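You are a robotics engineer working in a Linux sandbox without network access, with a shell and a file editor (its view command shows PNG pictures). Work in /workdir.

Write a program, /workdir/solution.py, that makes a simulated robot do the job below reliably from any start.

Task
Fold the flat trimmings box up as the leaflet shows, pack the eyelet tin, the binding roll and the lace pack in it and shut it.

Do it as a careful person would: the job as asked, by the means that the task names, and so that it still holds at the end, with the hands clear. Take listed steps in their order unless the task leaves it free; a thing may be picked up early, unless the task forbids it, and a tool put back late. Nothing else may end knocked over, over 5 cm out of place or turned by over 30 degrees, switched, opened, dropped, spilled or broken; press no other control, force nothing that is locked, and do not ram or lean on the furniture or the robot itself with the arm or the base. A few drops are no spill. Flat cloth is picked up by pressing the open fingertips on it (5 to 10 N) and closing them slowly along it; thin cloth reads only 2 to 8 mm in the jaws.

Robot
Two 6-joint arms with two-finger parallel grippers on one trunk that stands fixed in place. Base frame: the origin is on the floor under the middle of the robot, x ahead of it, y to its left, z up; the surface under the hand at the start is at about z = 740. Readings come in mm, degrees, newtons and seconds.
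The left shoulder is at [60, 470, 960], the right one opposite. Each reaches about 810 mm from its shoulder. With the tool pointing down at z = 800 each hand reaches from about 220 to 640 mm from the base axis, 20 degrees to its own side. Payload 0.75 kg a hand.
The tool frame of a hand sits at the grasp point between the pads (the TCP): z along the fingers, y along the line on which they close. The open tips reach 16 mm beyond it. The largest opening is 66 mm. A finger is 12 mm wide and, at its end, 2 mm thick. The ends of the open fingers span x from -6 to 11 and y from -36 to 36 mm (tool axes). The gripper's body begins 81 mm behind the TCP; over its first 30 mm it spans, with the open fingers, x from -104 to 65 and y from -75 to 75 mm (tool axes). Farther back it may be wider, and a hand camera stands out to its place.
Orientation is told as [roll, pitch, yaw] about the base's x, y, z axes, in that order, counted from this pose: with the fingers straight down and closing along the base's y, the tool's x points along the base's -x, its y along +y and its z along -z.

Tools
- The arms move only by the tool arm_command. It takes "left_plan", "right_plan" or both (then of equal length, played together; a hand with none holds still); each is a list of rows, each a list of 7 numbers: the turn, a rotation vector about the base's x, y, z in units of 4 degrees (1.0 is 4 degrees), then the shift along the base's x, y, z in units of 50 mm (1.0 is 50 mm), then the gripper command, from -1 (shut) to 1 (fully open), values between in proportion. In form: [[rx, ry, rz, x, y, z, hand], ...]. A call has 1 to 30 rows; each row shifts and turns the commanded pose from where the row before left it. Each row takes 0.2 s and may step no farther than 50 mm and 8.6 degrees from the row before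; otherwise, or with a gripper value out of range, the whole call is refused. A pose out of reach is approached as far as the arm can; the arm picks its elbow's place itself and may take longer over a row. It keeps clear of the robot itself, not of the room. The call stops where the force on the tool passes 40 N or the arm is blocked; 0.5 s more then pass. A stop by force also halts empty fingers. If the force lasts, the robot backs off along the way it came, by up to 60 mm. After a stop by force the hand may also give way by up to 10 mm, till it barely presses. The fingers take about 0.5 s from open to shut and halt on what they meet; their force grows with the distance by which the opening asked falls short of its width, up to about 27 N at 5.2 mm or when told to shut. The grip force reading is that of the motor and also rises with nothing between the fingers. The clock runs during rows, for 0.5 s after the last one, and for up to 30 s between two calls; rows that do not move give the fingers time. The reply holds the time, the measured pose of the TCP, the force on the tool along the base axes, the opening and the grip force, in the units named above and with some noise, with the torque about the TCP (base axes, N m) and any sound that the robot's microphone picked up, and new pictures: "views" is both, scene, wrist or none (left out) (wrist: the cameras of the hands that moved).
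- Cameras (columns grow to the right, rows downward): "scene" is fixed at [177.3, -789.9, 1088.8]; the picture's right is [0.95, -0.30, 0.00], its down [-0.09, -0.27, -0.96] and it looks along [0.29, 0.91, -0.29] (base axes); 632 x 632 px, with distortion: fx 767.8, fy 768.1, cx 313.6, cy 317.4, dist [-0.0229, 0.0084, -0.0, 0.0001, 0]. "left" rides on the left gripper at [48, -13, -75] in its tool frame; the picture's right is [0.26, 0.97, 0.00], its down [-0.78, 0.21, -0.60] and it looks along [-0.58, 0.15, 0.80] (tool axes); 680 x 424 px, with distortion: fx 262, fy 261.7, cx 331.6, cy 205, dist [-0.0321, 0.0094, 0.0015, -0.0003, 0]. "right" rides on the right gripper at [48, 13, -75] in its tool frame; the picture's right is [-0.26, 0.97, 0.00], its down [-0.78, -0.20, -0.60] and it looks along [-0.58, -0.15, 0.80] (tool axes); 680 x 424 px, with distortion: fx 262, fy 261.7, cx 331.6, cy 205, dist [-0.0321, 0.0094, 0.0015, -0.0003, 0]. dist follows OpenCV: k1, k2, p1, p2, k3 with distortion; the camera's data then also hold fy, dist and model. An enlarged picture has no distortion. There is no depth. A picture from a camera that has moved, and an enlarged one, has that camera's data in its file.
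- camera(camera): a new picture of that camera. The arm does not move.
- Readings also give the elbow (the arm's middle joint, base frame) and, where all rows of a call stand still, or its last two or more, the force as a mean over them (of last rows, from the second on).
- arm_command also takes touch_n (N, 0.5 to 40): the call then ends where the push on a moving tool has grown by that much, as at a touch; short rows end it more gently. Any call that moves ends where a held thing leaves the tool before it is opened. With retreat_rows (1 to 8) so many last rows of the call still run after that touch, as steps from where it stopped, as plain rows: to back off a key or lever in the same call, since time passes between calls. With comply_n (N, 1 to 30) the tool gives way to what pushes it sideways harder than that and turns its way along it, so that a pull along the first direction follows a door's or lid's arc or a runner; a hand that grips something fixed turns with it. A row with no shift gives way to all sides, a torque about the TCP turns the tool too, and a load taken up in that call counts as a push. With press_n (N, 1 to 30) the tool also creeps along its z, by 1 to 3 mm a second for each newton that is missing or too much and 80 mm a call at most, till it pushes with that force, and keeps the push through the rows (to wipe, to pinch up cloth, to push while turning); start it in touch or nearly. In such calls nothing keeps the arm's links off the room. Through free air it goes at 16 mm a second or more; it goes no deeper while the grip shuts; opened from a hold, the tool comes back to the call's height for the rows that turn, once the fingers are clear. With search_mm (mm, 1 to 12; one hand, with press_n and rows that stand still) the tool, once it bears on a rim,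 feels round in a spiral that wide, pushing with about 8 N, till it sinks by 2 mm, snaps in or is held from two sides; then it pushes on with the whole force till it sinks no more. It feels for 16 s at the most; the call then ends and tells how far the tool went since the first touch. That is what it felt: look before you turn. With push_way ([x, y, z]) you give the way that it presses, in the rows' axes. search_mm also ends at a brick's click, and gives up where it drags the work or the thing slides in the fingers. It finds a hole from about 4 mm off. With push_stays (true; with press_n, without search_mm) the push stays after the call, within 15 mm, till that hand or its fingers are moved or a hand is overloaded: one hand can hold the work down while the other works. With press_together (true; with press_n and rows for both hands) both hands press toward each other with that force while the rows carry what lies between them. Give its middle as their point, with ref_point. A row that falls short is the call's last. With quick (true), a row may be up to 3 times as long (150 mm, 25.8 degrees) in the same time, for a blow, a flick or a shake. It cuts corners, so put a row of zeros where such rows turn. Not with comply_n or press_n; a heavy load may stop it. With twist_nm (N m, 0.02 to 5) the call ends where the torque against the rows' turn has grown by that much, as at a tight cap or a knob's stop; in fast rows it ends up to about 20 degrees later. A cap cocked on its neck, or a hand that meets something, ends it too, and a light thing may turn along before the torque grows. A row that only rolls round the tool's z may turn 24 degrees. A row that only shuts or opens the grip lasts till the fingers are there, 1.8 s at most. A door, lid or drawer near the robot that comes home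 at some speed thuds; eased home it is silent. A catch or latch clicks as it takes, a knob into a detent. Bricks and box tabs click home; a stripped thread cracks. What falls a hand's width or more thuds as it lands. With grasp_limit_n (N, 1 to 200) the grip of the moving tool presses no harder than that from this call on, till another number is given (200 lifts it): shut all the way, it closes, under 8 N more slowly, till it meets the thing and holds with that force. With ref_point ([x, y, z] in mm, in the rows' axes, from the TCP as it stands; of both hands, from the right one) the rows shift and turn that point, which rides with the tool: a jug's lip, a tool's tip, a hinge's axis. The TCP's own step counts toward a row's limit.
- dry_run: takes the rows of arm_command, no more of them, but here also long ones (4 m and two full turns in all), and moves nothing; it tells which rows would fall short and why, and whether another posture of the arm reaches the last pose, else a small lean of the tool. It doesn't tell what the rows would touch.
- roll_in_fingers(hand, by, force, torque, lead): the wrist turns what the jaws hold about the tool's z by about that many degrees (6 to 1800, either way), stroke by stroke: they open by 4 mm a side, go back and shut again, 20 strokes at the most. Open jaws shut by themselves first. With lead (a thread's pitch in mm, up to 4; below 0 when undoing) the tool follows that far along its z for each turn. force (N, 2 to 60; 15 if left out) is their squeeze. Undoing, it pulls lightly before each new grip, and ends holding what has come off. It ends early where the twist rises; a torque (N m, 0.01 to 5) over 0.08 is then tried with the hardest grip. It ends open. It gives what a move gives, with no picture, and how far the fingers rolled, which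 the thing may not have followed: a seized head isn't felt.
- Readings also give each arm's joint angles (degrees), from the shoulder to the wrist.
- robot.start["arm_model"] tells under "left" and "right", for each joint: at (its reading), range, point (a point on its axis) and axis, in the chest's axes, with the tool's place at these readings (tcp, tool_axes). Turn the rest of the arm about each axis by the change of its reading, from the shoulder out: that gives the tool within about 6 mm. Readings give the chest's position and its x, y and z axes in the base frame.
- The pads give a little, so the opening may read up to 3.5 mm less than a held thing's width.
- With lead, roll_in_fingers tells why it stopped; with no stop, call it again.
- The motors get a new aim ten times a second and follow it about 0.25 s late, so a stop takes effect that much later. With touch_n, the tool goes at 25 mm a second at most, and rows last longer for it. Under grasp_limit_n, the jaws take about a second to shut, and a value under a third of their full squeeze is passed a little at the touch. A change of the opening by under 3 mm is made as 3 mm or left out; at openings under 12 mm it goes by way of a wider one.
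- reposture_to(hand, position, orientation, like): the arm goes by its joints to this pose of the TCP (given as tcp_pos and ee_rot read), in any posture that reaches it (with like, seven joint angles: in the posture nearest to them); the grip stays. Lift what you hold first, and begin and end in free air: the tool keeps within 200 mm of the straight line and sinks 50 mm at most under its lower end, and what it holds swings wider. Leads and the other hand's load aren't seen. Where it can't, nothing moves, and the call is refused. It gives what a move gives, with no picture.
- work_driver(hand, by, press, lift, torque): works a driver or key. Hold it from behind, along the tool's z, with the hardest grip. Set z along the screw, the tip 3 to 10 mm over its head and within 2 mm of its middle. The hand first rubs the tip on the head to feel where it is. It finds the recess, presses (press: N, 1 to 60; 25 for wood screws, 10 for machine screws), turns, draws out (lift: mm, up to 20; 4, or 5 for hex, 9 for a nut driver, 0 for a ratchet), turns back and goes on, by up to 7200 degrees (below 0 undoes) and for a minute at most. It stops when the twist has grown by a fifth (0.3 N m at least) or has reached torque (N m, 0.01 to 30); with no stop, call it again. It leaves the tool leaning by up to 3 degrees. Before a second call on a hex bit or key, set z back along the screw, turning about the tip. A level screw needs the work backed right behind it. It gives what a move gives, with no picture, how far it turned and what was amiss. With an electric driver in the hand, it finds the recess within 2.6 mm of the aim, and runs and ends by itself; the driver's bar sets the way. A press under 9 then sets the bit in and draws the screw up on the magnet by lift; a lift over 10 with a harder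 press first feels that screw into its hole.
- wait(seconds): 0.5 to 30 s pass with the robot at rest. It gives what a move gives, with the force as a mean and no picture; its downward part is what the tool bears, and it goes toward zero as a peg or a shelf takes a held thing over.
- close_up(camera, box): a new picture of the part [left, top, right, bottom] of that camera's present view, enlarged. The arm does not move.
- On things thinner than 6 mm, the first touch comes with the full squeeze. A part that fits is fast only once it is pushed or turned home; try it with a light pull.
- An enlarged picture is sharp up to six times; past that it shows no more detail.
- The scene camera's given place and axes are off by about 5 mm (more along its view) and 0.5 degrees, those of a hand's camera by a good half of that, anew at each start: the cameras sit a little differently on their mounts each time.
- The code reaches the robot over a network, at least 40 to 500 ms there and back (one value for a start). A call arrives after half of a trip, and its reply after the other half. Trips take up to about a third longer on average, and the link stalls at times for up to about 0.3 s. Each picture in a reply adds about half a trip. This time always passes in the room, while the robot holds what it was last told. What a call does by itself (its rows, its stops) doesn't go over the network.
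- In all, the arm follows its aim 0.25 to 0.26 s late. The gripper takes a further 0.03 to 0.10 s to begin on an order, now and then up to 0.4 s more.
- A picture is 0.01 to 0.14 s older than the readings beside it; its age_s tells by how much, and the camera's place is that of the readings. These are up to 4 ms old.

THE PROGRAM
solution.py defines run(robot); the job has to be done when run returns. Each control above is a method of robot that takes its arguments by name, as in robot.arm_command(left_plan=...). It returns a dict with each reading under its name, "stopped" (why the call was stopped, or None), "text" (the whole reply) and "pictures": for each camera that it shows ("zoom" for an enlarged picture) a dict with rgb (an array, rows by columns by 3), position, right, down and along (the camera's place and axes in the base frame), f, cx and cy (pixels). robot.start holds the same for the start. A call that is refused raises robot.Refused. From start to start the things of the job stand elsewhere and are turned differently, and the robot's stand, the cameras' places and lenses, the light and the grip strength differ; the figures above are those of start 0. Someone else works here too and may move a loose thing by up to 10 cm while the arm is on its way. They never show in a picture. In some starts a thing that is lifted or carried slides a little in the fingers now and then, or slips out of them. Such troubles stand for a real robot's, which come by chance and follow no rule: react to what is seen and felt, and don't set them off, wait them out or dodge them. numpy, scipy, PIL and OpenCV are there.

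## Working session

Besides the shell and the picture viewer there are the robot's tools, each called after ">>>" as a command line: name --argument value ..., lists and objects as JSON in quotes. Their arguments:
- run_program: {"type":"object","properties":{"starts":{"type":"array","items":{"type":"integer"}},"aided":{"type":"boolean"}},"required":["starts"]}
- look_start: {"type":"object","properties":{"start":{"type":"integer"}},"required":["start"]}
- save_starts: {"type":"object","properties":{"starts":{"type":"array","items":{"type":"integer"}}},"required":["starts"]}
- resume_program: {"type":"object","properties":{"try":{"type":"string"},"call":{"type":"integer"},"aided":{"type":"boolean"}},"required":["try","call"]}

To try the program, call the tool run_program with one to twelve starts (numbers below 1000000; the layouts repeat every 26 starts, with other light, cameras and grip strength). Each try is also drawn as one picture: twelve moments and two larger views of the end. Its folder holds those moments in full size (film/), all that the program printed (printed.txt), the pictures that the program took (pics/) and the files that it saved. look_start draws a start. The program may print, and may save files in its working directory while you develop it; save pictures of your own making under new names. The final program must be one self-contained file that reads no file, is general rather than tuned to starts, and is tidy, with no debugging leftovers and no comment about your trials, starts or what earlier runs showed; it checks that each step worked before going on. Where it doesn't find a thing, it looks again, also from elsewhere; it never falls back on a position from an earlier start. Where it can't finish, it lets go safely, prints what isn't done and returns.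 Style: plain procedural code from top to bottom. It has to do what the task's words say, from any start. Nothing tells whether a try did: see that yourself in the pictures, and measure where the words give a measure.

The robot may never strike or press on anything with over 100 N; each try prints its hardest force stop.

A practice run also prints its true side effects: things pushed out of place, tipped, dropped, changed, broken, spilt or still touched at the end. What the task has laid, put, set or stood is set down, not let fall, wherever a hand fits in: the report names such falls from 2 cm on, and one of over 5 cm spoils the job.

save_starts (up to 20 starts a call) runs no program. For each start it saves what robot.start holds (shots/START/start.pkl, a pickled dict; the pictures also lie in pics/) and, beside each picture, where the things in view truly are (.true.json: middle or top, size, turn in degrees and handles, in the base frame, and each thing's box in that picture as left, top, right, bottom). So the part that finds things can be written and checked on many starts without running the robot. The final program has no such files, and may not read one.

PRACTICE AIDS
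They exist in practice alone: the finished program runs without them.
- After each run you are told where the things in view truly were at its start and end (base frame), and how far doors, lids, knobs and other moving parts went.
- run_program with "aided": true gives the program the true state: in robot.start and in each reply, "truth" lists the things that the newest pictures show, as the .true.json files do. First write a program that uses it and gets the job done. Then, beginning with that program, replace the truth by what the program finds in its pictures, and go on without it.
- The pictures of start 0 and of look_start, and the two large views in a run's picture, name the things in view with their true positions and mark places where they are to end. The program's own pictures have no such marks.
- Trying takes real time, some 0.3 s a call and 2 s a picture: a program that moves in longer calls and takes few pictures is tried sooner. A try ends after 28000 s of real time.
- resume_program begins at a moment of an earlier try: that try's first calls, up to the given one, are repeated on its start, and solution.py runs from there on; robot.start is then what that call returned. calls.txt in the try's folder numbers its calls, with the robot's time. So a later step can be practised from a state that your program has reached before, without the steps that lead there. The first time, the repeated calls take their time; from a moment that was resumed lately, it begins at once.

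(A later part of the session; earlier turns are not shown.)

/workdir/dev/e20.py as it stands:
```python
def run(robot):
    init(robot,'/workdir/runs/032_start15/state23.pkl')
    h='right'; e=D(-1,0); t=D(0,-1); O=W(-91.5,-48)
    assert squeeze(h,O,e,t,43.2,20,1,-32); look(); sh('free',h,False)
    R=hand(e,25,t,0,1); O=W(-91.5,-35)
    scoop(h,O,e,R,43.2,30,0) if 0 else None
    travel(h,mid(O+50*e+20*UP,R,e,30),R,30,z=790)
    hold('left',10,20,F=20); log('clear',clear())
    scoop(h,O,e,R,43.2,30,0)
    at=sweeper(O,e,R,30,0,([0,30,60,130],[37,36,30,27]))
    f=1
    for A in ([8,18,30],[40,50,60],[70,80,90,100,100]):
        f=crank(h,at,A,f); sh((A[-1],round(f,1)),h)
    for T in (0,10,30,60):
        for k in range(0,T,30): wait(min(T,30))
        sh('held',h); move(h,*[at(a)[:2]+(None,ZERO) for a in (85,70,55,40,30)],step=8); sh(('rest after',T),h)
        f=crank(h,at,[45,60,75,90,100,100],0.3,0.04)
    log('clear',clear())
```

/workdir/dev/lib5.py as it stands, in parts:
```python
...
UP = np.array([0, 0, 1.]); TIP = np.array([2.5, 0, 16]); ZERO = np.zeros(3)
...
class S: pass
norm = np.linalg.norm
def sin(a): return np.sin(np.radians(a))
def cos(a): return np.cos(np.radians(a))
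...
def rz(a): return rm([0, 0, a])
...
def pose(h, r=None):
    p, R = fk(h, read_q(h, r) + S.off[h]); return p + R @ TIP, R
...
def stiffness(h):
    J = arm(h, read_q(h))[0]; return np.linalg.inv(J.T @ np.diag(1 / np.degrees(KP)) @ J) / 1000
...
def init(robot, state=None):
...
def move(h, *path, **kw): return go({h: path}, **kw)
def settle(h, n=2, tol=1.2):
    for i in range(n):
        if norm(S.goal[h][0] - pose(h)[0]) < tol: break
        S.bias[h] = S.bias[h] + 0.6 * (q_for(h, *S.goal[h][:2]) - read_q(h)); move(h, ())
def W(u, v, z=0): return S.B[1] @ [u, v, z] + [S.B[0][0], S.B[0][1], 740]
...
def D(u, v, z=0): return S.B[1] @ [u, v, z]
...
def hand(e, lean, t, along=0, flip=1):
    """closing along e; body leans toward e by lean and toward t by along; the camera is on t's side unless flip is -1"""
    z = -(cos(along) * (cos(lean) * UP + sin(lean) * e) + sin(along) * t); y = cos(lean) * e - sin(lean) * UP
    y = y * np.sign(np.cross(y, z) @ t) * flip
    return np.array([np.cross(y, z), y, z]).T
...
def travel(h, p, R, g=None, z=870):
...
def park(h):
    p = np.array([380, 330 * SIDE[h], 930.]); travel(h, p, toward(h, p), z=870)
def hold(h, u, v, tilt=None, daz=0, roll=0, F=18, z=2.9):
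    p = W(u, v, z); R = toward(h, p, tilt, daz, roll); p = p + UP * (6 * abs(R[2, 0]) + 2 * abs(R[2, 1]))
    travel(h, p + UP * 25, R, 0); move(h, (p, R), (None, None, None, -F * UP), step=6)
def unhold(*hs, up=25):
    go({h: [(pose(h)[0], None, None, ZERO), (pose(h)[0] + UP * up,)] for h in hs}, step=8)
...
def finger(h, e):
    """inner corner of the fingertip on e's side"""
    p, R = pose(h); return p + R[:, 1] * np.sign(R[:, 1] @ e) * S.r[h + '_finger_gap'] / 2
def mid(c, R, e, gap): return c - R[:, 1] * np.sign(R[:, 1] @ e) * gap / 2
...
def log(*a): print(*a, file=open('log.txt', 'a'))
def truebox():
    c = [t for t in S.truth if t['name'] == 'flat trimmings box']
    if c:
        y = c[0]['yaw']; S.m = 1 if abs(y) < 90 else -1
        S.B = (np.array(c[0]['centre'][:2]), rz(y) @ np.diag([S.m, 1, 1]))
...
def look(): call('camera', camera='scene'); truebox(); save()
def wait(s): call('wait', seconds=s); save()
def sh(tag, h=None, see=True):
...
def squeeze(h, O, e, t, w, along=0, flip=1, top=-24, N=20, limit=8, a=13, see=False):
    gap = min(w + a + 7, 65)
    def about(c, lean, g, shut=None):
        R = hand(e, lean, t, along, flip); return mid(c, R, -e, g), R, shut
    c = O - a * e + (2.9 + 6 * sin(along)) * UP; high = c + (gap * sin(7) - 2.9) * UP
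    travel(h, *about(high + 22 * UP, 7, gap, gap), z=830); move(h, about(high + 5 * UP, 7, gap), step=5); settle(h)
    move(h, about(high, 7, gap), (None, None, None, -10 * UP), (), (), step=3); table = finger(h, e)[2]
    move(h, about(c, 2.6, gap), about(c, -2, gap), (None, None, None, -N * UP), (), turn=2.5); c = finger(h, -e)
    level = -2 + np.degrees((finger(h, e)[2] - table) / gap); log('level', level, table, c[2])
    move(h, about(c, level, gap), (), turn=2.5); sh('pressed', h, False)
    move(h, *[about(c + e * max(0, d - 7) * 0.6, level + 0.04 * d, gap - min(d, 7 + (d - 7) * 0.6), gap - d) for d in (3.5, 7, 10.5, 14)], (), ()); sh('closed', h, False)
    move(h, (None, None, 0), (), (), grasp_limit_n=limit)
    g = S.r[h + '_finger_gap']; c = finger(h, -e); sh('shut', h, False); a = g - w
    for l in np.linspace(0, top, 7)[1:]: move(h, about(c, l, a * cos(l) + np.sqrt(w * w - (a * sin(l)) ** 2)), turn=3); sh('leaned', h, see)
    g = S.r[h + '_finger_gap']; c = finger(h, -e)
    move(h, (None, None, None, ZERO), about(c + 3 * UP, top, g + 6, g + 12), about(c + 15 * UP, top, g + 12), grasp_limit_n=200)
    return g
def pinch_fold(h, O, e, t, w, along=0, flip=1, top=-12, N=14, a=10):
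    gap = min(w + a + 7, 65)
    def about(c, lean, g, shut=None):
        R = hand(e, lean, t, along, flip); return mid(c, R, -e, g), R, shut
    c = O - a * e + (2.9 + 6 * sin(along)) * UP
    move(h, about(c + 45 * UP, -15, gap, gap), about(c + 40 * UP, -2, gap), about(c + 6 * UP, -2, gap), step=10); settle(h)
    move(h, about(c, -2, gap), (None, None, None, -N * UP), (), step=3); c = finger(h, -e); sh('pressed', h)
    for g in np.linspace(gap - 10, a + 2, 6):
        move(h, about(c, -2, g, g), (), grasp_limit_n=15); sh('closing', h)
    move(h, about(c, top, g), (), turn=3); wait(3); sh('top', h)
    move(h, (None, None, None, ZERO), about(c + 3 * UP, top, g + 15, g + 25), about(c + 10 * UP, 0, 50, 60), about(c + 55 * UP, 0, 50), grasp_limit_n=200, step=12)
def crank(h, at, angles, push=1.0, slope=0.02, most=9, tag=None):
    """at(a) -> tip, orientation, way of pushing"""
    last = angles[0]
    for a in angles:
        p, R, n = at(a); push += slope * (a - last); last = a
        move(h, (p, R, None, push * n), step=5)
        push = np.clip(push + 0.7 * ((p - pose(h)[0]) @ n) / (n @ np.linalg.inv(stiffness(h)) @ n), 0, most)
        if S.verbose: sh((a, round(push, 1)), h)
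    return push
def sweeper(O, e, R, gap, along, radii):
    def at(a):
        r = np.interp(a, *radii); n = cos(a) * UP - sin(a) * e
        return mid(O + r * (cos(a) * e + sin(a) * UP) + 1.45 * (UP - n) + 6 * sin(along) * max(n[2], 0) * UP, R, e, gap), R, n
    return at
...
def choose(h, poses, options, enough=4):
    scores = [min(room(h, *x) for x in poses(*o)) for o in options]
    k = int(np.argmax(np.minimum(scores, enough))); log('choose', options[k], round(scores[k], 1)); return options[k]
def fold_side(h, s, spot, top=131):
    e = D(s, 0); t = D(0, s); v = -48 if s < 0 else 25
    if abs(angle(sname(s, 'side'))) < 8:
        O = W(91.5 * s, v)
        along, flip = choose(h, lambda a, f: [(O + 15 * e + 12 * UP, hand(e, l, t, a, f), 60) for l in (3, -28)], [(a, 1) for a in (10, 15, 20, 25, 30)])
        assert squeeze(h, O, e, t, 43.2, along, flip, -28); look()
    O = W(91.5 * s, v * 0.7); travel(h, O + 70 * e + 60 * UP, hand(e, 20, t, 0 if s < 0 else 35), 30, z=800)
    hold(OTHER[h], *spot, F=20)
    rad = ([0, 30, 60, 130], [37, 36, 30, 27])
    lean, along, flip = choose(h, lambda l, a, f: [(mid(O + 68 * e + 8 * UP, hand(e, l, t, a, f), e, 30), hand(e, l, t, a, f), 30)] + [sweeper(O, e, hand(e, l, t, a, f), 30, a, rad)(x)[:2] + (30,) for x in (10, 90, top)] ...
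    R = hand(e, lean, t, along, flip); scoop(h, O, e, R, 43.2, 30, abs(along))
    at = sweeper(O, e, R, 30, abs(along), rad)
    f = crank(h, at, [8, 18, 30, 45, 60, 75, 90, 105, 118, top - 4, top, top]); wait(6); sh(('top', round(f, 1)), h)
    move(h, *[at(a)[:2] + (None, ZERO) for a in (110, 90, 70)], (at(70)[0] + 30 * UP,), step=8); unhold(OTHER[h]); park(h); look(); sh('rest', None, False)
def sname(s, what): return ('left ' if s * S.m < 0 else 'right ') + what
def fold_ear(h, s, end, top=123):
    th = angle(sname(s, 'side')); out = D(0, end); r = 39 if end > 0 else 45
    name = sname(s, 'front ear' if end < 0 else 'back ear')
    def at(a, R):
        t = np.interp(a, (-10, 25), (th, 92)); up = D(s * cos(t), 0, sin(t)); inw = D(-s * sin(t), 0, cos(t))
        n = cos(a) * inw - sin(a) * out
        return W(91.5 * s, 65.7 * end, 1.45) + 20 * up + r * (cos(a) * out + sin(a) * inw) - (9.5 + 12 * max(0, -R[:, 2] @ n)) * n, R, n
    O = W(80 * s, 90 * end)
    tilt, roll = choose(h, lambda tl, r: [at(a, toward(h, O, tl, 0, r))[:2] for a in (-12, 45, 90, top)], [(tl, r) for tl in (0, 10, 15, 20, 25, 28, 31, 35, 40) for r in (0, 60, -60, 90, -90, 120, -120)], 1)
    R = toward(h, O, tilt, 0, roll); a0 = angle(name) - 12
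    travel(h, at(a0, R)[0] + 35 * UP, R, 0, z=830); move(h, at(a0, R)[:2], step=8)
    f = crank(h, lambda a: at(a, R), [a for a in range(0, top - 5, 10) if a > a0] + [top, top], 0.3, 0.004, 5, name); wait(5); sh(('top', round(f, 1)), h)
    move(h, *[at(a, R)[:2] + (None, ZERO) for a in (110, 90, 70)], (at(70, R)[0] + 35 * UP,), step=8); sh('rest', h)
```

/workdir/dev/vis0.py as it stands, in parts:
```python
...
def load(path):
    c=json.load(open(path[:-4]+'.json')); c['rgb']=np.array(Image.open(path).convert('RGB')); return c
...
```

```bash
cd /workdir; cat $(ls -d runs/* | tail -1)/log.txt | sed 's/array//g;s/np.float64//g' | cut -c1-330
```

```text
choose (15, 1) 7.0
level 1.4198084190576377 741.7006694037407 743.9997742922774
229 pressed r [  -0.9 -100.6    4. ] [  -2.5 -165.6    1.7] err [-1.1 -0.1 -0.4] g 65.1 0.7 ls=73 rs=75 lbe=83 rbe=84 lfe=72 rfe=68 [427   3 741  31   0]
230 closed r [  -0.7 -101.     3.8] [  -2.1 -159.9    1.3] err [-0.9  1.1 -0.5] g 58.9 15.5 ls=73 rs=75 lbe=83 rbe=84 lfe=72 rfe=68 [427   3 741  31   0]
231 shut r [  -0.7 -101.1    3.9] [  -2.2 -159.9    1.4] err [-0.9  1.  -0.4] g 58.9 7.9 ls=73 rs=75 lbe=83 rbe=84 lfe=72 rfe=68 [427   3 741  31   0]
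233 leaned r [  -0.6 -100.6    3.9] [  -1.9 -158.7   10.1] err [-0.5  0.6 -0.5] g 58.4 8.0 ls=73 rs=75 lbe=83 rbe=83 wt=6 lfe=72 rfe=68 iw=6 [427   3 741  31   0]
235 leaned r [  -0.4 -100.6    3.9] [  -1.7 -156.9   17.1] err [-0.3  0.6 -0.5] g 57.8 7.8 ls=73 rs=75 lbe=83 rbe=83 wt=11 lfe=72 rfe=68 iw=10 [427   3 742  31   0]
237 leaned r [  -0.3 -100.3    3.9] [  -1.5 -153.9   22.9] err [-0.2  0.7 -0.8] g 56.9 7.9 ls=73 rs=75 lbe=83 rbe=83 wt=16 lfe=72 rfe=68 iw=14 [427   3 742  31   0]
239 leaned r [  -0.4 -100.1    4. ] [  -1.6 -149.9   29.1] err [-0.3  0.9 -0.5] g 55.8 7.4 ls=73 rs=75 lbe=83 rbe=83 wt=25 lfe=72 rfe=68 iw=14 [427   3 742  31   0]
241 leaned r [  -0.2 -100.1    4.1] [  -1.4 -145.6   34.3] err [-0.1  0.5 -0.3] g 54.6 7.5 ls=73 rs=75 lbe=83 rbe=83 wt=33 lfe=72 rfe=68 iw=14 [427   3 742  31   0]
243 leaned r [  -0.1 -100.8    4.1] [  -1.2 -140.6   38.2] err [ 0.1 -0.1 -0.3] g 52.4 7.5 ls=73 rs=75 lbe=83 rbe=83 wt=41 lfe=72 rfe=68 iw=14 [427   3 742  31   0]
STOP stopped in row 2 (right hand): the held thing left the tool; the commanded pose is now the measured one
52.4
245 squeezed r [  -1.3 -111.1    3.5]  err [0. 0. 0.] g 0.0 14.1 ls=73 rs=75 lbe=83 rbe=83 wt=17 lfe=72 rfe=68 [423  -2 742  30   0]
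250 pressed r [  -1.  -118.5    4.6] [  -1.9 -176.2    6.2] err [-1.1  0.8 -0.1] g 57.8 0.0 ls=73 rs=75 lbe=83 fw=-3 rbe=83 wt=8 lfe=72 rfe=68 [422  12 743  31   0]
252 closing r [  -0.7 -118.1    4.3] [  -1.4 -166.4    5.6] err [-1.5 -2.3 -0.5] g 48.3 0.0 ls=73 rs=75 lbe=83 fw=-3 rbe=83 wt=7 lfe=72 rfe=68 [422   9 743  31   0]
254 closing r [  -1.2 -118.4    4.2] [  -1.8 -159.6    5.5] err [-1.1 -3.2 -0.5] g 41.2 0.1 ls=73 rs=75 lbe=83 fw=-3 rbe=83 wt=7 lfe=72 rfe=68 [423   9 743  31   0]
256 closing r [  -0.9 -119.8    4. ] [  -1.7 -159.2    5.2] err [-1.  -7.3 -0.6] g 39.5 12.1 ls=73 rs=75 lbe=83 fw=-4 rbe=83 wt=5 lfe=72 rfe=68 iw=2 [423   9 743  31   0]
258 closing r [  -0.9 -119.8    4.1] [  -1.7 -159.3    5.4] err [ -1.  -10.9  -0.3] g 39.5 11.5 ls=73 rs=75 lbe=83 fw=-4 rbe=83 wt=5 lfe=72 rfe=68 iw=2 [423   9 743  31   0]
260 closing r [  -0.9 -119.8    4.2] [  -1.7 -159.2    5.6] err [ -0.9 -14.5  -0. ] g 39.4 11.9 ls=73 rs=75 lbe=83 fw=-4 rbe=83 wt=5 lfe=72 rfe=68 iw=2 [423   9 743  31   0]
262 closing r [  -0.5 -119.3    4. ] [  -1.2 -158.5    5.7] err [ -0.5 -17.5   0.1] g 39.2 11.2 ls=73 rs=75 lbe=83 fw=-4 rbe=83 wt=5 lfe=72 rfe=68 iw=3 [423   9 743  31   0]
265 top r [  -1.3 -119.7    4.5] [  -2.1 -157.8   12.6] err [  1.  -15.4   2.7] g 39.0 10.7 ls=73 rs=75 lbe=83 fw=-2 rbe=83 wt=9 lfe=72 rfe=68 iw=8 [424  12 743  31   0]
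267 rest r [  -1.6 -129.1   61.2] [  -2.9 -189.5   61. ] err [1.9 0.2 1.5] g 60.4 0.1 ls=73 rs=75 lbe=82 rbe=83 wt=12 lfe=72 rfe=68 [414  26 742  32   0]
```

```bash
cd /workdir/dev; python3 - <<'E'
s=open('lib5.py').read()
old=s[s.index("def pinch_fold("):s.index("def crank(")]
new='''def pinch_fold(h, O, e, t, w, along=0, flip=1, top=-8, N=20, a=1, limit=9, far=-42):
    gap = w + a + 8
    def about(c, lean, g, shut=None):
        R = hand(e, lean, t, along, flip); return mid(c, R, -e, g), R, shut
    c = O - a * e + (2.9 + 6 * sin(along)) * UP; high = c + (gap * sin(8) - 2.9) * UP
    travel(h, *about(high + 22 * UP, 8, gap, gap), z=830); move(h, about(high + 5 * UP, 8, gap), step=5); settle(h)
    move(h, about(high, 8, gap), (None, None, None, -10 * UP), (), (), step=3); table = finger(h, e)[2]
    move(h, about(c, 3.2, gap), about(c, -2, gap), (None, None, None, -N * UP), (), turn=2.5); c = finger(h, -e)
    level = -2 + np.degrees((finger(h, e)[2] - table) / gap); log('level', level, table, c[2])
    for stroke in range(4):
        move(h, about(c, level, gap), (), turn=5); sh('pressed', h); g = gap
        while g > 3:
            g = max(g - 6, 3); move(h, about(c, level, g, g), (), grasp_limit_n=15)
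            if S.r[h + '_finger_gap'] > g + 2: break
        sh('closed', h); g = S.r[h + '_finger_gap']
        move(h, about(c, level, g, 0), (), (), grasp_limit_n=limit); g = S.r[h + '_finger_gap']; sh('shut', h)
        if g < 12: break
        for l in np.linspace(0, far, 4)[1:]: move(h, about(c, l, S.r[h + '_finger_gap']), turn=3); sh('leaned', h)
        move(h, about(c, far, gap, gap), (), grasp_limit_n=200); level = -1
    move(h, about(c, top, g), (), turn=3); wait(3); sh('top', h)
    move(h, about(c, top, g + 15, g + 15), (None, None, None, ZERO), about(c + 10 * UP, 0, 50, 50), about(c + 55 * UP, 0, 50), grasp_limit_n=200, step=12)
'''
s=s.replace(old,new)
s=s.replace("""    move(h, (None, None, None, ZERO), about(c + 3 * UP, top, g + 6, g + 12), about(c + 15 * UP, top, g + 12), grasp_limit_n=200)""","""    move(h, about(c, top, g + 8, g + 8), (None, None, None, ZERO), about(c + 15 * UP, top, g + 8), grasp_limit_n=200)""")
open('lib5.py','w').write(s)
E
cat > e27.py <<'E'
def run(robot):
    init(robot,'/workdir/runs/043_start15/state222.pkl'); truebox()
    h='right'; e=D(0,-1); t=D(-1,0)
    unhold('left'); park('left')
    O=W(0,-118.8)
    pinch_fold(h,O,e,t,41.2,15,1); sh('rest',h)
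E
cat lib5.py e27.py > ../solution.py
```

```text
(no output)
```

>>> resume_program --try "043_start15" --call 222 --aided true

```text
start 15: the program ran to its end; ended at 464 s after 69 calls; force stops 0; side effects: none; picture: runs/047_start15/film.png
truly, at the start (base frame, mm): flat trimmings box middle [474.0, -16.0, 741.0], turned -10.0 degrees; eyelet tin middle [379.0, 342.0, 748.0], turned -113.0 degrees; flat trimmings box inside top [475.0, -15.0, 743.0], turned -10.0 degrees; binding roll middle [629.0, 287.0, 748.0], turned 77.0 degrees; lace pack middle [426.0, -299.0, 748.0], turned 54.0 degrees; flat trimmings box lid flap middle [517.0, 238.0, 741.0], turned to 0.0 degrees (shut 90.0, open 0.0); flat trimmings box left lid wing middle [402.0, 177.0, 741.0], turned to 0.0 degrees (shut 90.0, open 0.0); flat trimmings box left front ear middle [348.0, -89.0, 741.0], turned to -0.0 degrees (shut 90.0, open 0.0); flat trimmings box lid middle [504.0, 158.0, 741.0], turned to 0.0 degrees (shut 90.0, open 0.0); flat trimmings box left side middle [363.0, 2.0, 741.0], turned to 0.0 degrees (shut 90.0, open 0.0); flat trimmings box front wall middle [459.0, -106.0, 741.0], turned to -0.0 degrees (shut 90.0, open 0.0); flat trimmings box wall top middle [455.0, -130.0, 741.0], turned to -0.0 degrees (shut 90.0, open 0.0); flat trimmings box inner wall middle [451.0, -154.0, 741.0], turned to 0.0 degrees (shut 90.0, open 0.0); flat trimmings box left back ear middle [378.0, 91.0, 741.0], turned to 0.0 degrees (shut 90.0, open 0.0); flat trimmings box back wall middle [489.0, 73.0, 741.0], turned to -0.0 degrees (shut 90.0, open 0.0); flat trimmings box right lid wing middle [606.0, 143.0, 741.0], turned to 0.0 degrees (shut 90.0,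 open 0.0)
truly, at the end (base frame, mm): flat trimmings box middle [427.0, 3.0, 742.0], turned 31.0 degrees; eyelet tin middle [379.0, 342.0, 748.0], turned -113.0 degrees; flat trimmings box inside top [426.0, 5.0, 743.0], turned 31.0 degrees; binding roll middle [629.0, 287.0, 748.0], turned 77.0 degrees; flat trimmings box inner wall middle [497.0, -113.0, 754.0], turned to 34.8 degrees (shut 90.0, open 0.0); flat trimmings box wall top middle [486.0, -96.0, 742.0], turned to 0.0 degrees (shut 90.0, open 0.0); flat trimmings box front wall middle [473.0, -74.0, 742.0], turned to -0.3 degrees (shut 90.0, open 0.0); flat trimmings box left front ear middle [402.0, -97.0, 770.0], turned to 72.4 degrees (shut 90.0, open 0.0); flat trimmings box right front ear middle [528.0, -24.0, 769.0], turned to 67.9 degrees (shut 90.0, open 0.0); flat trimmings box left side middle [343.0, -47.0, 762.0], turned to 73.1 degrees (shut 90.0, open 0.0); flat trimmings box right side middle [510.0, 54.0, 762.0], turned to 74.6 degrees (shut 90.0, open 0.0); flat trimmings box left back ear middle [327.0, 24.0, 769.0], turned to 82.9 degrees (shut 90.0, open 0.0); flat trimmings box right back ear middle [455.0, 100.0, 769.0], turned to 83.4 degrees (shut 90.0, open 0.0); flat trimmings box right lid wing middle [423.0, 210.0, 742.0], turned to 0.1 degrees (shut 90.0, open 0.0); flat trimmings box back wall middle [380.0, 81.0, 742.0], turned to 0.0 degrees (shut 90.0, open 0.0); flat trimmings box lid flap middle [294.0, 224.0, 741.0], turned to 0.0 degrees (shut 90.0, open 0.0)
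truly, parts that move: flat trimmings box lid flap turns from 90 (shut) to 0 (open) degrees: 0 at the start, 0 to 0 on the way, 0 at the end; flat trimmings box left lid wing turns from 90 (shut) to 0 (open) degrees: 0 at the start, 0 to 0 on the way, -0 at the end; flat trimmings box left front ear turns from 90 (shut) to 0 (open) degrees: -0 at the start, -0 to 72.5 on the way, 72.4 at the end; flat trimmings box lid turns from 90 (shut) to 0 (open) degrees: 0 at the start, -0.1 to 0 on the way, -0.1 at the end; flat trimmings box left side turns from 90 (shut) to 0 (open) degrees: 0 at the start, 0 to 73.1 on the way, 73.1 at the end; flat trimmings box front wall turns from 90 (shut) to 0 (open) degrees: -0 at the start, -0.5 to -0 on the way, -0.3 at the end; flat trimmings box wall top turns from 90 (shut) to 0 (open) degrees: -0 at the start, -0.5 to 8.6 on the way, 0 at the end; flat trimmings box inner wall turns from 90 (shut) to 0 (open) degrees: 0 at the start, 0 to 70.7 on the way, 34.8 at the end
```

```bash
cd /workdir; cat $(ls -d runs/* | tail -1)/log.txt | sed 's/array//g;s/np.float64//g;s/ls=7. rs=7. lbe=8. //;s/rbe=8. //' | cut -c1-330
```

```text
level 2.049306169740068 741.7322943706889 743.9646536888812
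230 pressed r [  -0.9 -117.1    3.9] [  -1.9 -167.4    1.9] err [-0.8 -0.3 -0.2] g 50.3 0.6 lfe=72 rfe=68 [427   3 742  31   0]
233 closed r [  -0.9 -117.3    4.1] [  -1.9 -159.8    2.3] err [-0.8 -2.5 -0.1] g 42.5 7.9 lfe=72 rfe=68 [427   3 742  31   0]
235 shut r [  -0.9 -117.3    4. ] [  -1.9 -159.8    2.2] err [-0.8 -0.4 -0.1] g 42.5 7.8 lfe=72 rfe=68 [427   3 742  31   0]
237 leaned r [  -0.9 -116.6    4. ] [  -1.7 -157.6   13.6] err [-0.7  0.4 -0.3] g 42.1 8.2 wt=5 lfe=72 rfe=68 iw=12 [427   3 741  31   0]
239 leaned r [  -0.7 -116.2    4.3] [  -1.5 -153.4   22.8] err [-0.5  0.7 -0.3] g 41.6 7.8 wt=9 lfe=72 rfe=68 iw=22 [427   3 741  31   0]
241 leaned r [  -0.5 -115.7    4.1] [  -1.2 -146.7   30.4] err [-0.3  1.2 -0.6] g 40.7 7.8 wt=8 lfe=72 rfe=68 iw=38 [427   3 742  31   0]
244 pressed r [  -0.6 -117.5    3.7] [  -1.4 -167.7    4.2] err [-0.4 -0.6 -0.4] g 50.2 0.1 lfe=72 rfe=68 iw=14 [427   3 742  31   0]
247 closed r [  -0.6 -117.4    3.9] [  -1.3 -159.     4.3] err [-0.3 -2.2 -0.2] g 41.6 6.1 lfe=72 rfe=68 iw=14 [427   3 742  31   0]
249 shut r [  -0.6 -117.5    3.8] [  -1.2 -159.     4.1] err [-0.3 -0.5 -0.4] g 41.5 8.0 lfe=72 rfe=68 iw=14 [427   3 742  31   0]
251 leaned r [  -0.5 -116.8    4.1] [  -1.2 -156.7   13.4] err [-0.3  0.3 -0.3] g 41.0 7.6 lfe=72 rfe=68 iw=26 [427   3 742  31   0]
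253 leaned r [  -0.5 -116.4    4.1] [  -1.1 -152.3   22.3] err [-0.2  0.7 -0.4] g 40.3 7.6 wt=4 lfe=72 rfe=68 iw=38 [427   3 742  31   0]
255 leaned r [  -0.2 -116.     4.1] [  -0.8 -146.    29.6] err [ 0.1  0.9 -0.6] g 39.4 7.9 wt=4 lfe=72 rfe=68 iw=52 [427   3 742  31   0]
258 pressed r [  -0.4 -117.8    4. ] [  -1.4 -167.8    4.5] err [-0.3 -0.8 -0.1] g 50.0 0.0 lfe=72 rfe=68 iw=23 [427   3 742  31   0]
262 closed r [  -0.2 -117.8    3.9] [  -0.9 -156.7    4.4] err [ 0.  -4.2 -0.1] g 38.9 13.7 lfe=72 rfe=68 iw=24 [427   3 742  31   0]
264 shut r [  -0.4 -117.7    4. ] [  -1.  -156.6    4.4] err [-0.1 -0.8 -0.1] g 38.9 8.6 lfe=72 rfe=68 iw=24 [427   3 742  31   0]
266 leaned r [  -0.5 -117.3    4. ] [  -1.2 -154.5   12.8] err [-0.3 -0.1 -0.3] g 38.2 7.6 lfe=72 rfe=68 iw=36 [427   3 742  31   0]
268 leaned r [  -0.3 -116.6    4.1] [  -1.  -150.1   20.7] err [-0.1  0.4 -0.6] g 37.4 8.1 wt=2 lfe=72 rfe=68 iw=49 [427   3 742  31   0]
270 leaned r [   0.1 -116.3    4. ] [  -0.6 -144.    27.5] err [ 0.3  0.7 -0.7] g 36.3 8.2 wt=2 lfe=72 rfe=68 iw=64 [427   3 742  31   0]
273 pressed r [  -0.3 -118.5    3.9] [  -1.1 -168.4    4.4] err [-0.1 -1.5 -0.2] g 49.9 0.0 lfe=72 rfe=68 iw=30 [427   3 742  31   0]
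277 closed r [  -0.2 -118.7    3.8] [  -0.7 -154.     4.3] err [ 0.2 -3.3 -0.2] g 35.4 5.9 lfe=72 rfe=68 iw=31 [427   3 742  31   0]
279 shut r [  -0.3 -118.7    3.9] [  -0.8 -154.1    4.4] err [ 0.  -1.7 -0.1] g 35.4 8.6 lfe=72 rfe=68 iw=31 [427   3 742  31   0]
281 leaned r [  -0.1 -118.4    4. ] [  -0.7 -152.1   11.8] err [ 0.2 -1.2 -0.3] g 34.6 7.7 lfe=72 rfe=68 iw=43 [427   3 742  31   0]
283 leaned r [  -0.2 -117.7    4. ] [  -0.8 -147.9   19. ] err [ 0.1 -0.6 -0.6] g 33.7 8.0 lfe=72 rfe=68 iw=57 [427   3 742  31   0]
285 leaned r [   0.3 -117.9    4.2] [  -0.3 -142.7   25.1] err [ 0.6 -0.9 -0.6] g 32.5 6.2 lfe=72 rfe=68 iw=71 [427   3 742  31   0]
289 top r [   0.5 -118.5    3.6] [  -1.  -166.9   10.2] err [ 0.3 -8.2  0.5] g 48.8 0.1 lfe=72 rfe=68 iw=35 [427   3 742  31   0]
291 rest r [   0.4 -115.5   57.7] [   0.6 -165.9   57.6] err [ 1.1  1.2 -1.3] g 50.4 0.1 lfe=72 rfe=68 iw=35 [427   3 742  31   0]
```

```bash
cd /workdir/dev; cat > e28.py <<'E'
def follow(h, path, most=6, gain=0.6):
    F = ZERO
    for p, R, g, push, tag in path:
        move(h, (p, R, g, F + push), step=5, turn=4)
        F = F + gain * stiffness(h) @ (p - pose(h)[0]); F = F * min(1, most / norm(F))
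        if S.verbose: sh((tag, (S.B[1].T @ F).round(1)), h)
def run(robot):
    init(robot,'/workdir/runs/047_start15/state291.pkl'); truebox()
    h='right'; e=D(0,-1); t=D(-1,0); i0=35
    travel(h,W(0,-175,50),hand(e,40,t,10),0,z=800); hold('left',0,35,roll=90,F=20); S.verbose=1
    key=np.array([(-8,0,i0,40,0),(0,0,i0,40,0),(20,6,i0+12,40,8),(45,8,i0+18,38,25),(68,10,i0+24,35,40),(87,14,65,35,42),(90,45,68,30,39),(90,70,68,20,32),(90,88,70,10,24),(90,80,88,3,15)],float)
    def at(k,along=10,flip=1):
        f,c,i,lean,gap=[np.interp(k,range(len(key)),x) for x in key.T]
        d=lambda a: cos(a)*e+sin(a)*UP
        B=W(0,-69,1.45)+43.1*d(max(f,0))+6.7*d(f+c)+41.2*d(f+c+i)-14*d(max(f+c+i,112-lean))-1.45*d(f+c+i+90)+2*e*(f<80)-min(f,0)*1.5*e
        R=hand(e,lean,t,along,flip)
        return mid(B,R,-e,gap),R,gap,0*UP,(round(f),round(c),round(i))
    along,flip=choose(h,lambda a,f:[at(k,a,f)[:3] for k in (0,4,6,9)],[(a,f) for a in (0,10,15,20,25,30) for f in (1,-1)],2)
    move(h,at(0,along,flip)[:3],step=10)
    follow(h,[at(k,along,flip) for k in np.arange(1,9.1,0.5)],5)
    move(h,(W(0,-65.7,20),hand(e,0,t,along,flip),0,ZERO),(),(),views='both'); sh('pinched',h)
    move(h,(None,None,30),(),(pose(h)[0]+50*UP,),step=10,views='both'); sh('released',h)
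E
cat lib5.py e28.py > ../solution.py
```

```text
(no output)
```

>>> resume_program --try "047_start15" --call 291 --aided true

```text
start 15: the program ran to its end; ended at 513 s after 42 calls; force stops 1, the hardest at 45 N; side effects: trim box is still touched; picture: runs/048_start15/film.png
truly, at the start (base frame, mm): flat trimmings box middle [474.0, -16.0, 741.0], turned -10.0 degrees; eyelet tin middle [379.0, 342.0, 748.0], turned -113.0 degrees; flat trimmings box inside top [475.0, -15.0, 743.0], turned -10.0 degrees; binding roll middle [629.0, 287.0, 748.0], turned 77.0 degrees; lace pack middle [426.0, -299.0, 748.0], turned 54.0 degrees; flat trimmings box lid flap middle [517.0, 238.0, 741.0], turned to 0.0 degrees (shut 90.0, open 0.0); flat trimmings box left lid wing middle [402.0, 177.0, 741.0], turned to 0.0 degrees (shut 90.0, open 0.0); flat trimmings box left front ear middle [348.0, -89.0, 741.0], turned to -0.0 degrees (shut 90.0, open 0.0); flat trimmings box lid middle [504.0, 158.0, 741.0], turned to 0.0 degrees (shut 90.0, open 0.0); flat trimmings box left side middle [363.0, 2.0, 741.0], turned to 0.0 degrees (shut 90.0, open 0.0); flat trimmings box front wall middle [459.0, -106.0, 741.0], turned to -0.0 degrees (shut 90.0, open 0.0); flat trimmings box wall top middle [455.0, -130.0, 741.0], turned to -0.0 degrees (shut 90.0, open 0.0); flat trimmings box inner wall middle [451.0, -154.0, 741.0], turned to 0.0 degrees (shut 90.0, open 0.0); flat trimmings box left back ear middle [378.0, 91.0, 741.0], turned to 0.0 degrees (shut 90.0, open 0.0); flat trimmings box back wall middle [489.0, 73.0, 741.0], turned to -0.0 degrees (shut 90.0, open 0.0); flat trimmings box right lid wing middle [606.0, 143.0,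 741.0], turned to 0.0 degrees (shut 90.0, open 0.0)
truly, at the end (base frame, mm): flat trimmings box middle [429.0, 6.0, 741.0], turned 32.0 degrees; eyelet tin middle [379.0, 342.0, 748.0], turned -113.0 degrees; flat trimmings box inside top [428.0, 8.0, 743.0], turned 32.0 degrees; binding roll middle [629.0, 287.0, 748.0], turned 77.0 degrees; flat trimmings box back wall middle [381.0, 83.0, 741.0], turned to 0.0 degrees (shut 90.0, open 0.0); flat trimmings box inner wall middle [476.0, -69.0, 800.0], turned to 66.3 degrees (shut 90.0, open 0.0); flat trimmings box right back ear middle [453.0, 102.0, 767.0], turned to 83.3 degrees (shut 90.0, open 0.0); flat trimmings box left back ear middle [331.0, 26.0, 768.0], turned to 82.9 degrees (shut 90.0, open 0.0); flat trimmings box wall top middle [481.0, -76.0, 779.0], turned to 1.3 degrees (shut 90.0, open 0.0); flat trimmings box front wall middle [473.0, -64.0, 759.0], turned to 53.1 degrees (shut 90.0, open 0.0); flat trimmings box right side middle [510.0, 57.0, 763.0], turned to 80.1 degrees (shut 90.0, open 0.0); flat trimmings box left side middle [347.0, -45.0, 763.0], turned to 77.1 degrees (shut 90.0, open 0.0); flat trimmings box right front ear middle [525.0, -17.0, 767.0], turned to 80.0 degrees (shut 90.0, open 0.0); flat trimmings box lid middle [336.0, 156.0, 742.0], turned to -0.0 degrees (shut 90.0, open 0.0); flat trimmings box right lid wing middle [422.0, 212.0, 742.0], turned to 0.1 degrees (shut 90.0, open 0.0); flat trimmings box left lid wing middle [247.0, 103.0, 741.0], turned to -0.0 degrees (shut 90.0, open 0.0)
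truly, parts that move: flat trimmings box lid flap turns from 90 (shut) to 0 (open) degrees: 0 at the start, 0 to 0 on the way, 0 at the end; flat trimmings box left lid wing turns from 90 (shut) to 0 (open) degrees: 0 at the start, 0 to 0 on the way, -0 at the end; flat trimmings box left front ear turns from 90 (shut) to 0 (open) degrees: -0 at the start, -0 to 121.5 on the way, 89.5 at the end; flat trimmings box lid turns from 90 (shut) to 0 (open) degrees: 0 at the start, -0.1 to 0 on the way, -0 at the end; flat trimmings box left side turns from 90 (shut) to 0 (open) degrees: 0 at the start, 0 to 82.7 on the way, 77.1 at the end; flat trimmings box front wall turns from 90 (shut) to 0 (open) degrees: -0 at the start, -0.5 to 95.2 on the way, 53.1 at the end; flat trimmings box wall top turns from 90 (shut) to 0 (open) degrees: -0 at the start, -0.5 to 11.5 on the way, 1.3 at the end; flat trimmings box inner wall turns from 90 (shut) to 0 (open) degrees: 0 at the start, 0 to 117 on the way, 66.3 at the end
```

```bash
cd /workdir; cat $(ls -d runs/* | tail -1)/log.txt | sed 's/array//g;s/np.float64//g;s/lbe=8. //;s/rbe=8. //' | cut -c1-330
```

```text
choose (25, 1) 3.6
297 ((0, 0, 35), ([-2.2, -0.3,  2.3])) r [  -0.3 -152.4    7.7]  err [ 0.2 -0.4 -2.9] g 0.0 16.1 ls=73 rs=75 lfe=72 rfe=68 iw=35 [427   4 741  31   0]
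299 ((10, 3, 41), ([-2.8, -0.3,  3.4])) r [  -1.2 -143.5   27. ] [  -1.2 -146.3   24.6] err [-0.7 -1.5 -2.5] g 3.7 0.0 ls=73 rs=75 fw=8 wt=4 lfe=72 rfe=68 iw=44 [427   4 741  31   0]
301 ((20, 6, 47), ([-2.3,  0. ,  3.9])) r [  -1.6 -130.5   42.1] [  -1.7 -135.7   37.7] err [-1.2 -2.3 -2.2] g 6.8 0.2 ls=73 rs=75 fw=15 wt=7 lfe=72 rfe=68 iw=52 [427   4 741  31   0]
303 ((32, 7, 50), ([-1.3,  0.7,  4.1])) r [  -1.4 -120.7   53.5] [  -1.6 -133.3   43.3] err [-1.  -5.5 -2.5] g 16.2 0.1 ls=73 rs=75 fw=26 wt=8 lfe=72 rfe=68 iw=54 [427   4 741  31   0]
305 ((45, 8, 53), ([-0. ,  1.6,  2.6])) r [   1.  -105.8   66.2] [   0.8 -125.2   50.8] err [ 1.4 -5.4  2.4] g 24.8 0.0 ls=73 rs=74 fw=39 wt=8 lfe=72 rfe=68 iw=55 [427   4 741  31   0]
307 ((56, 9, 56), ([1. , 2.1, 0.6])) r [  1.6 -87.3  72. ] [   1.2 -113.1   52.4] err [ 1.9 -1.7  4.4] g 32.5 0.0 ls=73 rs=72 fw=48 wt=10 lfe=72 rfe=72 iw=64 [427   4 741  31   0]
309 ((68, 10, 59), ([ 0.4,  1.5, -0.8])) r [  1.7 -66.5  73.4] [  2.  -99.2  50.2] err [2.4 4.  5.7] g 40.1 0.0 ls=71 rs=71 fw=63 wt=10 lfe=79 rfe=79 iw=65 [427   4 741  31   0]
311 ((78, 12, 62), ([-0.4,  1.4, -1.6])) r [  2.2 -58.4  68.1] [  1.9 -91.4  44.7] err [ 2.6 -0.1  3.7] g 40.4 0.4 ls=71 rs=71 fw=67 wt=12 lfe=80 rfe=80 iw=72 [427   4 741  31   0]
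313 ((87, 14, 65), ([ 1.5,  2.5, -4.1])) r [  3.9 -55.9  65.4] [  3.3 -88.7  42. ] err [ 4.7 -9.4  6.7] g 40.3 0.0 ls=71 rs=71 fw=68 wt=11 lfe=81 rfe=81 iw=77 [427   5 741  31   0]
315 ((88, 30, 66), ([-1.3,  1.6, -4.6])) r [  3.  -43.3  59.2] [  2.  -78.5  36.2] err [ 7.3 -1.7  8.8] g 42.1 3.4 ls=72 rs=72 fw=85 wt=8 lfe=104 rfe=104 iw=80 [429   7 741  32   0]
317 ((90, 45, 68), ([-3. ,  0.1, -4. ])) r [  2.6 -34.6  52.7] [  2.3 -71.5  30.9] err [ 7.2  4.8 11.5] g 42.8 7.2 ls=76 rs=76 fw=94 wt=8 lfe=118 rfe=118 iw=80 [429   7 741  32   0]
319 ((90, 58, 68), ([-1.2, -0.1, -4.9])) r [  2.8 -34.9  51.6] [  2.2 -70.1  34.4] err [ 7.3  6.3 17. ] g 39.2 7.7 ls=77 rs=77 fw=95 wt=8 lfe=120 rfe=120 iw=81 [429   7 741  32   0]
321 ((90, 70, 68), ([ 0.8,  0.1, -4.9])) r [  3.3 -34.4  50.8] [  2.8 -69.5  37.3] err [ 7.8  8.8 21.9] g 37.6 10.8 ls=78 rs=78 fw=95 wt=11 lfe=121 rfe=121 iw=79 [429   7 741  32   0]
323 ((90, 79, 69), ([ 1.5,  0.2, -4.8])) r [  4.  -34.1  50.3] [  3.8 -68.6  40.2] err [ 8.8 11.3 25.3] g 36.0 17.2 ls=79 rs=79 fw=95 wt=11 lfe=122 rfe=121 iw=80 [429   7 741  32   0]
STOP stopped in row 2 (right hand): the force on the tool passed its limit at 45 N (the readings are from after the stop); the commanded pose is now the measured one
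325 ((90, 88, 70), ([ 1.5,  0.1, -4.8])) r [  5.2 -35.   51.9] [  4.3 -71.3  42.3] err [0. 0. 0.] g 37.6 2.7 ls=78 rs=79 fw=90 wt=9 lfe=91 rfe=91 iw=85 [430   7 741  33   0]
327 ((90, 84, 79), ([ 1.1,  0.1, -4.9])) r [  5.  -48.4  44.7] [  4.3 -71.4  41.6] err [12.   5.3 24.6] g 23.3 8.0 ls=81 rs=81 fw=90 wt=8 lfe=90 rfe=90 iw=109 [430   8 741  33   0]
329 ((90, 80, 88), ([ 0.3, -0.1, -5. ])) r [  5.1 -49.2  42.2] [  4.5 -71.   40.7] err [12.2  5.2 22.4] g 21.8 17.5 ls=82 rs=82 fw=90 wt=10 lfe=90 rfe=90 iw=114 [430   8 741  33   0]
331 pinched r [  4.5 -49.6  41. ] [  4.  -70.2  40.5] err [10.1  7.6 20.7] g 20.7 19.2 ls=83 rs=83 fw=90 wt=11 lfe=90 rfe=90 iw=117 [430   7 741  32   0]
333 released r [  9.9 -39.5  99.9] [  9.6 -69.5  99.8] err [4.1 5.1 9.1] g 30.0 0.2 ls=77 rs=80 fw=53 lfe=90 rfe=80 iw=66 [429   6 741  32   0]
```

```bash
cd /workdir/dev; cat > e29.py <<'E'
def run(robot):
    init(robot,'/workdir/runs/047_start15/state249.pkl'); truebox()
    h='right'; e=D(0,-1); t=D(-1,0)
    def about(c, lean, g, shut=None, tw=0):
        R = rz(tw) @ hand(e, lean, t, 15, 1); return mid(c, R, -e, g), R, shut
    c=finger(h,-e); c[2]=S.goal[h][0][2]-0.4
    for k in range(8):
        g=S.r[h+'_finger_gap']
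        if g<10: break
        move(h, about(c,0,g,0,10*(-1)**k), turn=5, grasp_limit_n=12); sh('wiggle',h)
    g=S.r[h+'_finger_gap']
    move(h, about(c, 0, g), about(c, -15, g), (), turn=3); wait(3); sh('top', h)
    move(h, about(c, -15, g + 15, g + 15), (None, None, None, ZERO), about(c + 10 * UP, 0, 50, 50), about(c + 55 * UP, 0, 50), grasp_limit_n=200, step=12); sh('rest',h)
E
cat lib5.py e29.py > ../solution.py
```

```text
(no output)
```

>>> resume_program --try "047_start15" --call 249 --aided true

```text
start 15: the program ran to its end; ended at 439 s after 21 calls; force stops 0; side effects: none; picture: runs/049_start15/film.png
truly, at the start (base frame, mm): flat trimmings box middle [474.0, -16.0, 741.0], turned -10.0 degrees; eyelet tin middle [379.0, 342.0, 748.0], turned -113.0 degrees; flat trimmings box inside top [475.0, -15.0, 743.0], turned -10.0 degrees; binding roll middle [629.0, 287.0, 748.0], turned 77.0 degrees; lace pack middle [426.0, -299.0, 748.0], turned 54.0 degrees; flat trimmings box lid flap middle [517.0, 238.0, 741.0], turned to 0.0 degrees (shut 90.0, open 0.0); flat trimmings box left lid wing middle [402.0, 177.0, 741.0], turned to 0.0 degrees (shut 90.0, open 0.0); flat trimmings box left front ear middle [348.0, -89.0, 741.0], turned to -0.0 degrees (shut 90.0, open 0.0); flat trimmings box lid middle [504.0, 158.0, 741.0], turned to 0.0 degrees (shut 90.0, open 0.0); flat trimmings box left side middle [363.0, 2.0, 741.0], turned to 0.0 degrees (shut 90.0, open 0.0); flat trimmings box front wall middle [459.0, -106.0, 741.0], turned to -0.0 degrees (shut 90.0, open 0.0); flat trimmings box wall top middle [455.0, -130.0, 741.0], turned to -0.0 degrees (shut 90.0, open 0.0); flat trimmings box inner wall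 middle [451.0, -154.0, 741.0], turned to 0.0 degrees (shut 90.0, open 0.0); flat trimmings box left back ear middle [378.0, 91.0, 741.0], turned to 0.0 degrees (shut 90.0, open 0.0); flat trimmings box back wall middle [489.0, 73.0, 741.0], turned to -0.0 degrees (shut 90.0, open 0.0); flat trimmings box right lid wing middle [606.0, 143.0, 741.0], turned to 0.0 degrees (shut 90.0, open 0.0)
truly, at the end (base frame, mm): flat trimmings box middle [426.0, 5.0, 742.0], turned 31.0 degrees; eyelet tin middle [379.0, 342.0, 748.0], turned -113.0 degrees; flat trimmings box inside top [425.0, 6.0, 743.0], turned 31.0 degrees; binding roll middle [629.0, 287.0, 748.0], turned 77.0 degrees; flat trimmings box inner wall middle [496.0, -114.0, 751.0], turned to 28.0 degrees (shut 90.0, open 0.0); flat trimmings box wall top middle [484.0, -95.0, 741.0], turned to 0.2 degrees (shut 90.0, open 0.0); flat trimmings box front wall middle [472.0, -73.0, 742.0], turned to -0.2 degrees (shut 90.0, open 0.0); flat trimmings box right front ear middle [527.0, -23.0, 769.0], turned to 67.9 degrees (shut 90.0, open 0.0); flat trimmings box left front ear middle [400.0, -96.0, 770.0], turned to 72.4 degrees (shut 90.0, open 0.0); flat trimmings box right side middle [509.0, 54.0, 762.0], turned to 74.6 degrees (shut 90.0, open 0.0); flat trimmings box left side middle [341.0, -45.0, 762.0], turned to 73.1 degrees (shut 90.0, open 0.0); flat trimmings box right back ear middle [454.0, 101.0, 769.0], turned to 83.4 degrees (shut 90.0, open 0.0); flat trimmings box left back ear middle [326.0, 26.0, 769.0], turned to 82.9 degrees (shut 90.0, open 0.0); flat trimmings box right lid wing middle [423.0, 211.0, 742.0], turned to 0.1 degrees (shut 90.0, open 0.0); flat trimmings box lid flap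 middle [294.0, 226.0, 742.0], turned to 0.0 degrees (shut 90.0, open 0.0); flat trimmings box back wall middle [379.0, 83.0, 741.0], turned to 0.0 degrees (shut 90.0, open 0.0)
truly, parts that move: flat trimmings box lid flap turns from 90 (shut) to 0 (open) degrees: 0 at the start, 0 to 0 on the way, 0 at the end; flat trimmings box left lid wing turns from 90 (shut) to 0 (open) degrees: 0 at the start, 0 to 0 on the way, -0 at the end; flat trimmings box left front ear turns from 90 (shut) to 0 (open) degrees: -0 at the start, -0 to 72.5 on the way, 72.4 at the end; flat trimmings box lid turns from 90 (shut) to 0 (open) degrees: 0 at the start, -0.1 to 0 on the way, -0.1 at the end; flat trimmings box left side turns from 90 (shut) to 0 (open) degrees: 0 at the start, 0 to 73.1 on the way, 73.1 at the end; flat trimmings box front wall turns from 90 (shut) to 0 (open) degrees: -0 at the start, -0.3 to -0 on the way, -0.2 at the end; flat trimmings box wall top turns from 90 (shut) to 0 (open) degrees: -0 at the start, -0.8 to 8.6 on the way, 0.2 at the end; flat trimmings box inner wall turns from 90 (shut) to 0 (open) degrees: 0 at the start, 0 to 54.6 on the way, 28 at the end
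```

```bash
cd /workdir; cat $(ls -d runs/* | tail -1)/log.txt | sed 's/array//g;s/np.float64//g;s/ls=7. rs=7. lbe=8. //;s/rbe=8. //' | cut -c1-330
```

```text
251 wiggle r [  -0.5 -117.4    3.7] [   3.4 -158.9    2.5] err [-1.5 -0.2 -0.8] g 41.7 12.1 lfe=72 rfe=68 iw=14 [427   3 742  31   0]
253 wiggle r [  -1.1 -120.8    4.1] [  -6.3 -158.     4.3] err [-0.9 -1.8  0.3] g 37.6 11.4 lfe=72 rfe=68 iw=21 [428   3 742  30   0]
255 wiggle r [  -1.1 -119.8    3.8] [   2.  -157.1    2.8] err [-2.1 -2.4 -0.6] g 37.5 13.1 lfe=72 rfe=68 iw=22 [427   3 742  31   0]
257 wiggle r [   2.5 -120.7    4.4] [  -1.3 -155.8    4.8] err [-0.7 -3.1  0.7] g 35.3 10.2 lfe=72 rfe=68 iw=26 [427   2 742  29   0]
259 wiggle r [   1.  -119.9    4.4] [   4.1 -154.3    3.4] err [-0.7 -1.7 -0. ] g 34.6 12.5 lfe=72 rfe=68 iw=28 [426   3 742  31   0]
261 wiggle r [   1. -121.    5.] [  -4.  -153.1    5.3] err [ 1.3 -2.   1.2] g 32.5 11.0 lfe=72 rfe=68 iw=34 [426   3 742  31   0]
263 wiggle r [   1.  -119.5    4.5] [   4.  -150.7    3.7] err [-0.5 -1.1  0.2] g 31.4 11.4 lfe=72 rfe=68 iw=36 [426   3 742  31   0]
265 wiggle r [   1.  -120.6    4.6] [  -3.3 -149.9    4.9] err [ 1.4 -1.8  0.8] g 29.6 11.9 wt=2 lfe=72 rfe=68 iw=40 [426   3 742  31   0]
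268 top r [   0.9 -118.3    4.5] [   0.1 -144.8   10.9] err [ 0.3  0.8 -0.1] g 27.3 11.4 wt=4 lfe=72 rfe=68 iw=55 [426   3 741  31   0]
270 rest r [   0.7 -120.4   58. ] [   0.6 -170.1   58. ] err [ 1.5 -0.5 -0.9] g 49.7 0.0 lfe=72 rfe=68 iw=28 [426   5 742  31   0]
```

```bash
cd /workdir/dev; python3 - <<'E'
s=open('lib5.py').read()
s=s.replace("6 * sin(along) * max(n[2], 0) * UP","6 * sin(along) * abs(n[2]) * UP")
s=s.replace("def fold_side(h, s, spot, top=131):","def fold_side(h, s, spot, top=152):")
s=s.replace("[8, 18, 30, 45, 60, 75, 90, 105, 118, top - 4, top, top]); wait(6)","[8, 18, 30, 45, 60, 75, 90, 105, 118, 130, 140, top - 4, top, top]); wait(5)")
s=s.replace("for a in (110, 90, 70)], (at(70)[0] + 30 * UP,), step=8); unhold(OTHER[h]); park(h); look()","for a in (130, 110, 90, 75)], (at(75)[0] + 35 * UP,), step=8); look()")
s=s.replace("assert squeeze(h, O, e, t, 43.2, along, flip, -28); look()","log(squeeze(h, O, e, t, 43.2, along, flip, -30)); look()")
s=s.replace("def fold_ear(h, s, end, top=123):","def fold_ear(h, s, end, top=129):")
open('lib5.py','w').write(s)
E
cat > e30.py <<'E'
def run(robot):
    init(robot,'/workdir/runs/032_start15/state23.pkl'); sh('start'); truebox()
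    park('left'); fold_side('right',-1,(10,25)); park('right'); unhold('left'); look()
    fold_side('left',1,(-10,-20)); park('left'); unhold('right'); sh('sides')
E
cat lib5.py e30.py > ../solution.py; tail -8 e20.py; python3 -c "
import pickle;print(pickle.load(open('/workdir/runs/032_start15/state23.pkl','rb')).keys())"
```

```text
    f=1
    for A in ([8,18,30],[40,50,60],[70,80,90,100,100]):
        f=crank(h,at,A,f); sh((A[-1],round(f,1)),h)
    for T in (0,10,30,60):
        for k in range(0,T,30): wait(min(T,30))
        sh('held',h); move(h,*[at(a)[:2]+(None,ZERO) for a in (85,70,55,40,30)],step=8); sh(('rest after',T),h)
        f=crank(h,at,[45,60,75,90,100,100],0.3,0.04)
    log('clear',clear())
dict_keys(['off', 'n', 'truth', 'qc', 'goal', 'bias', 'gap', 'm', 'B'])
```

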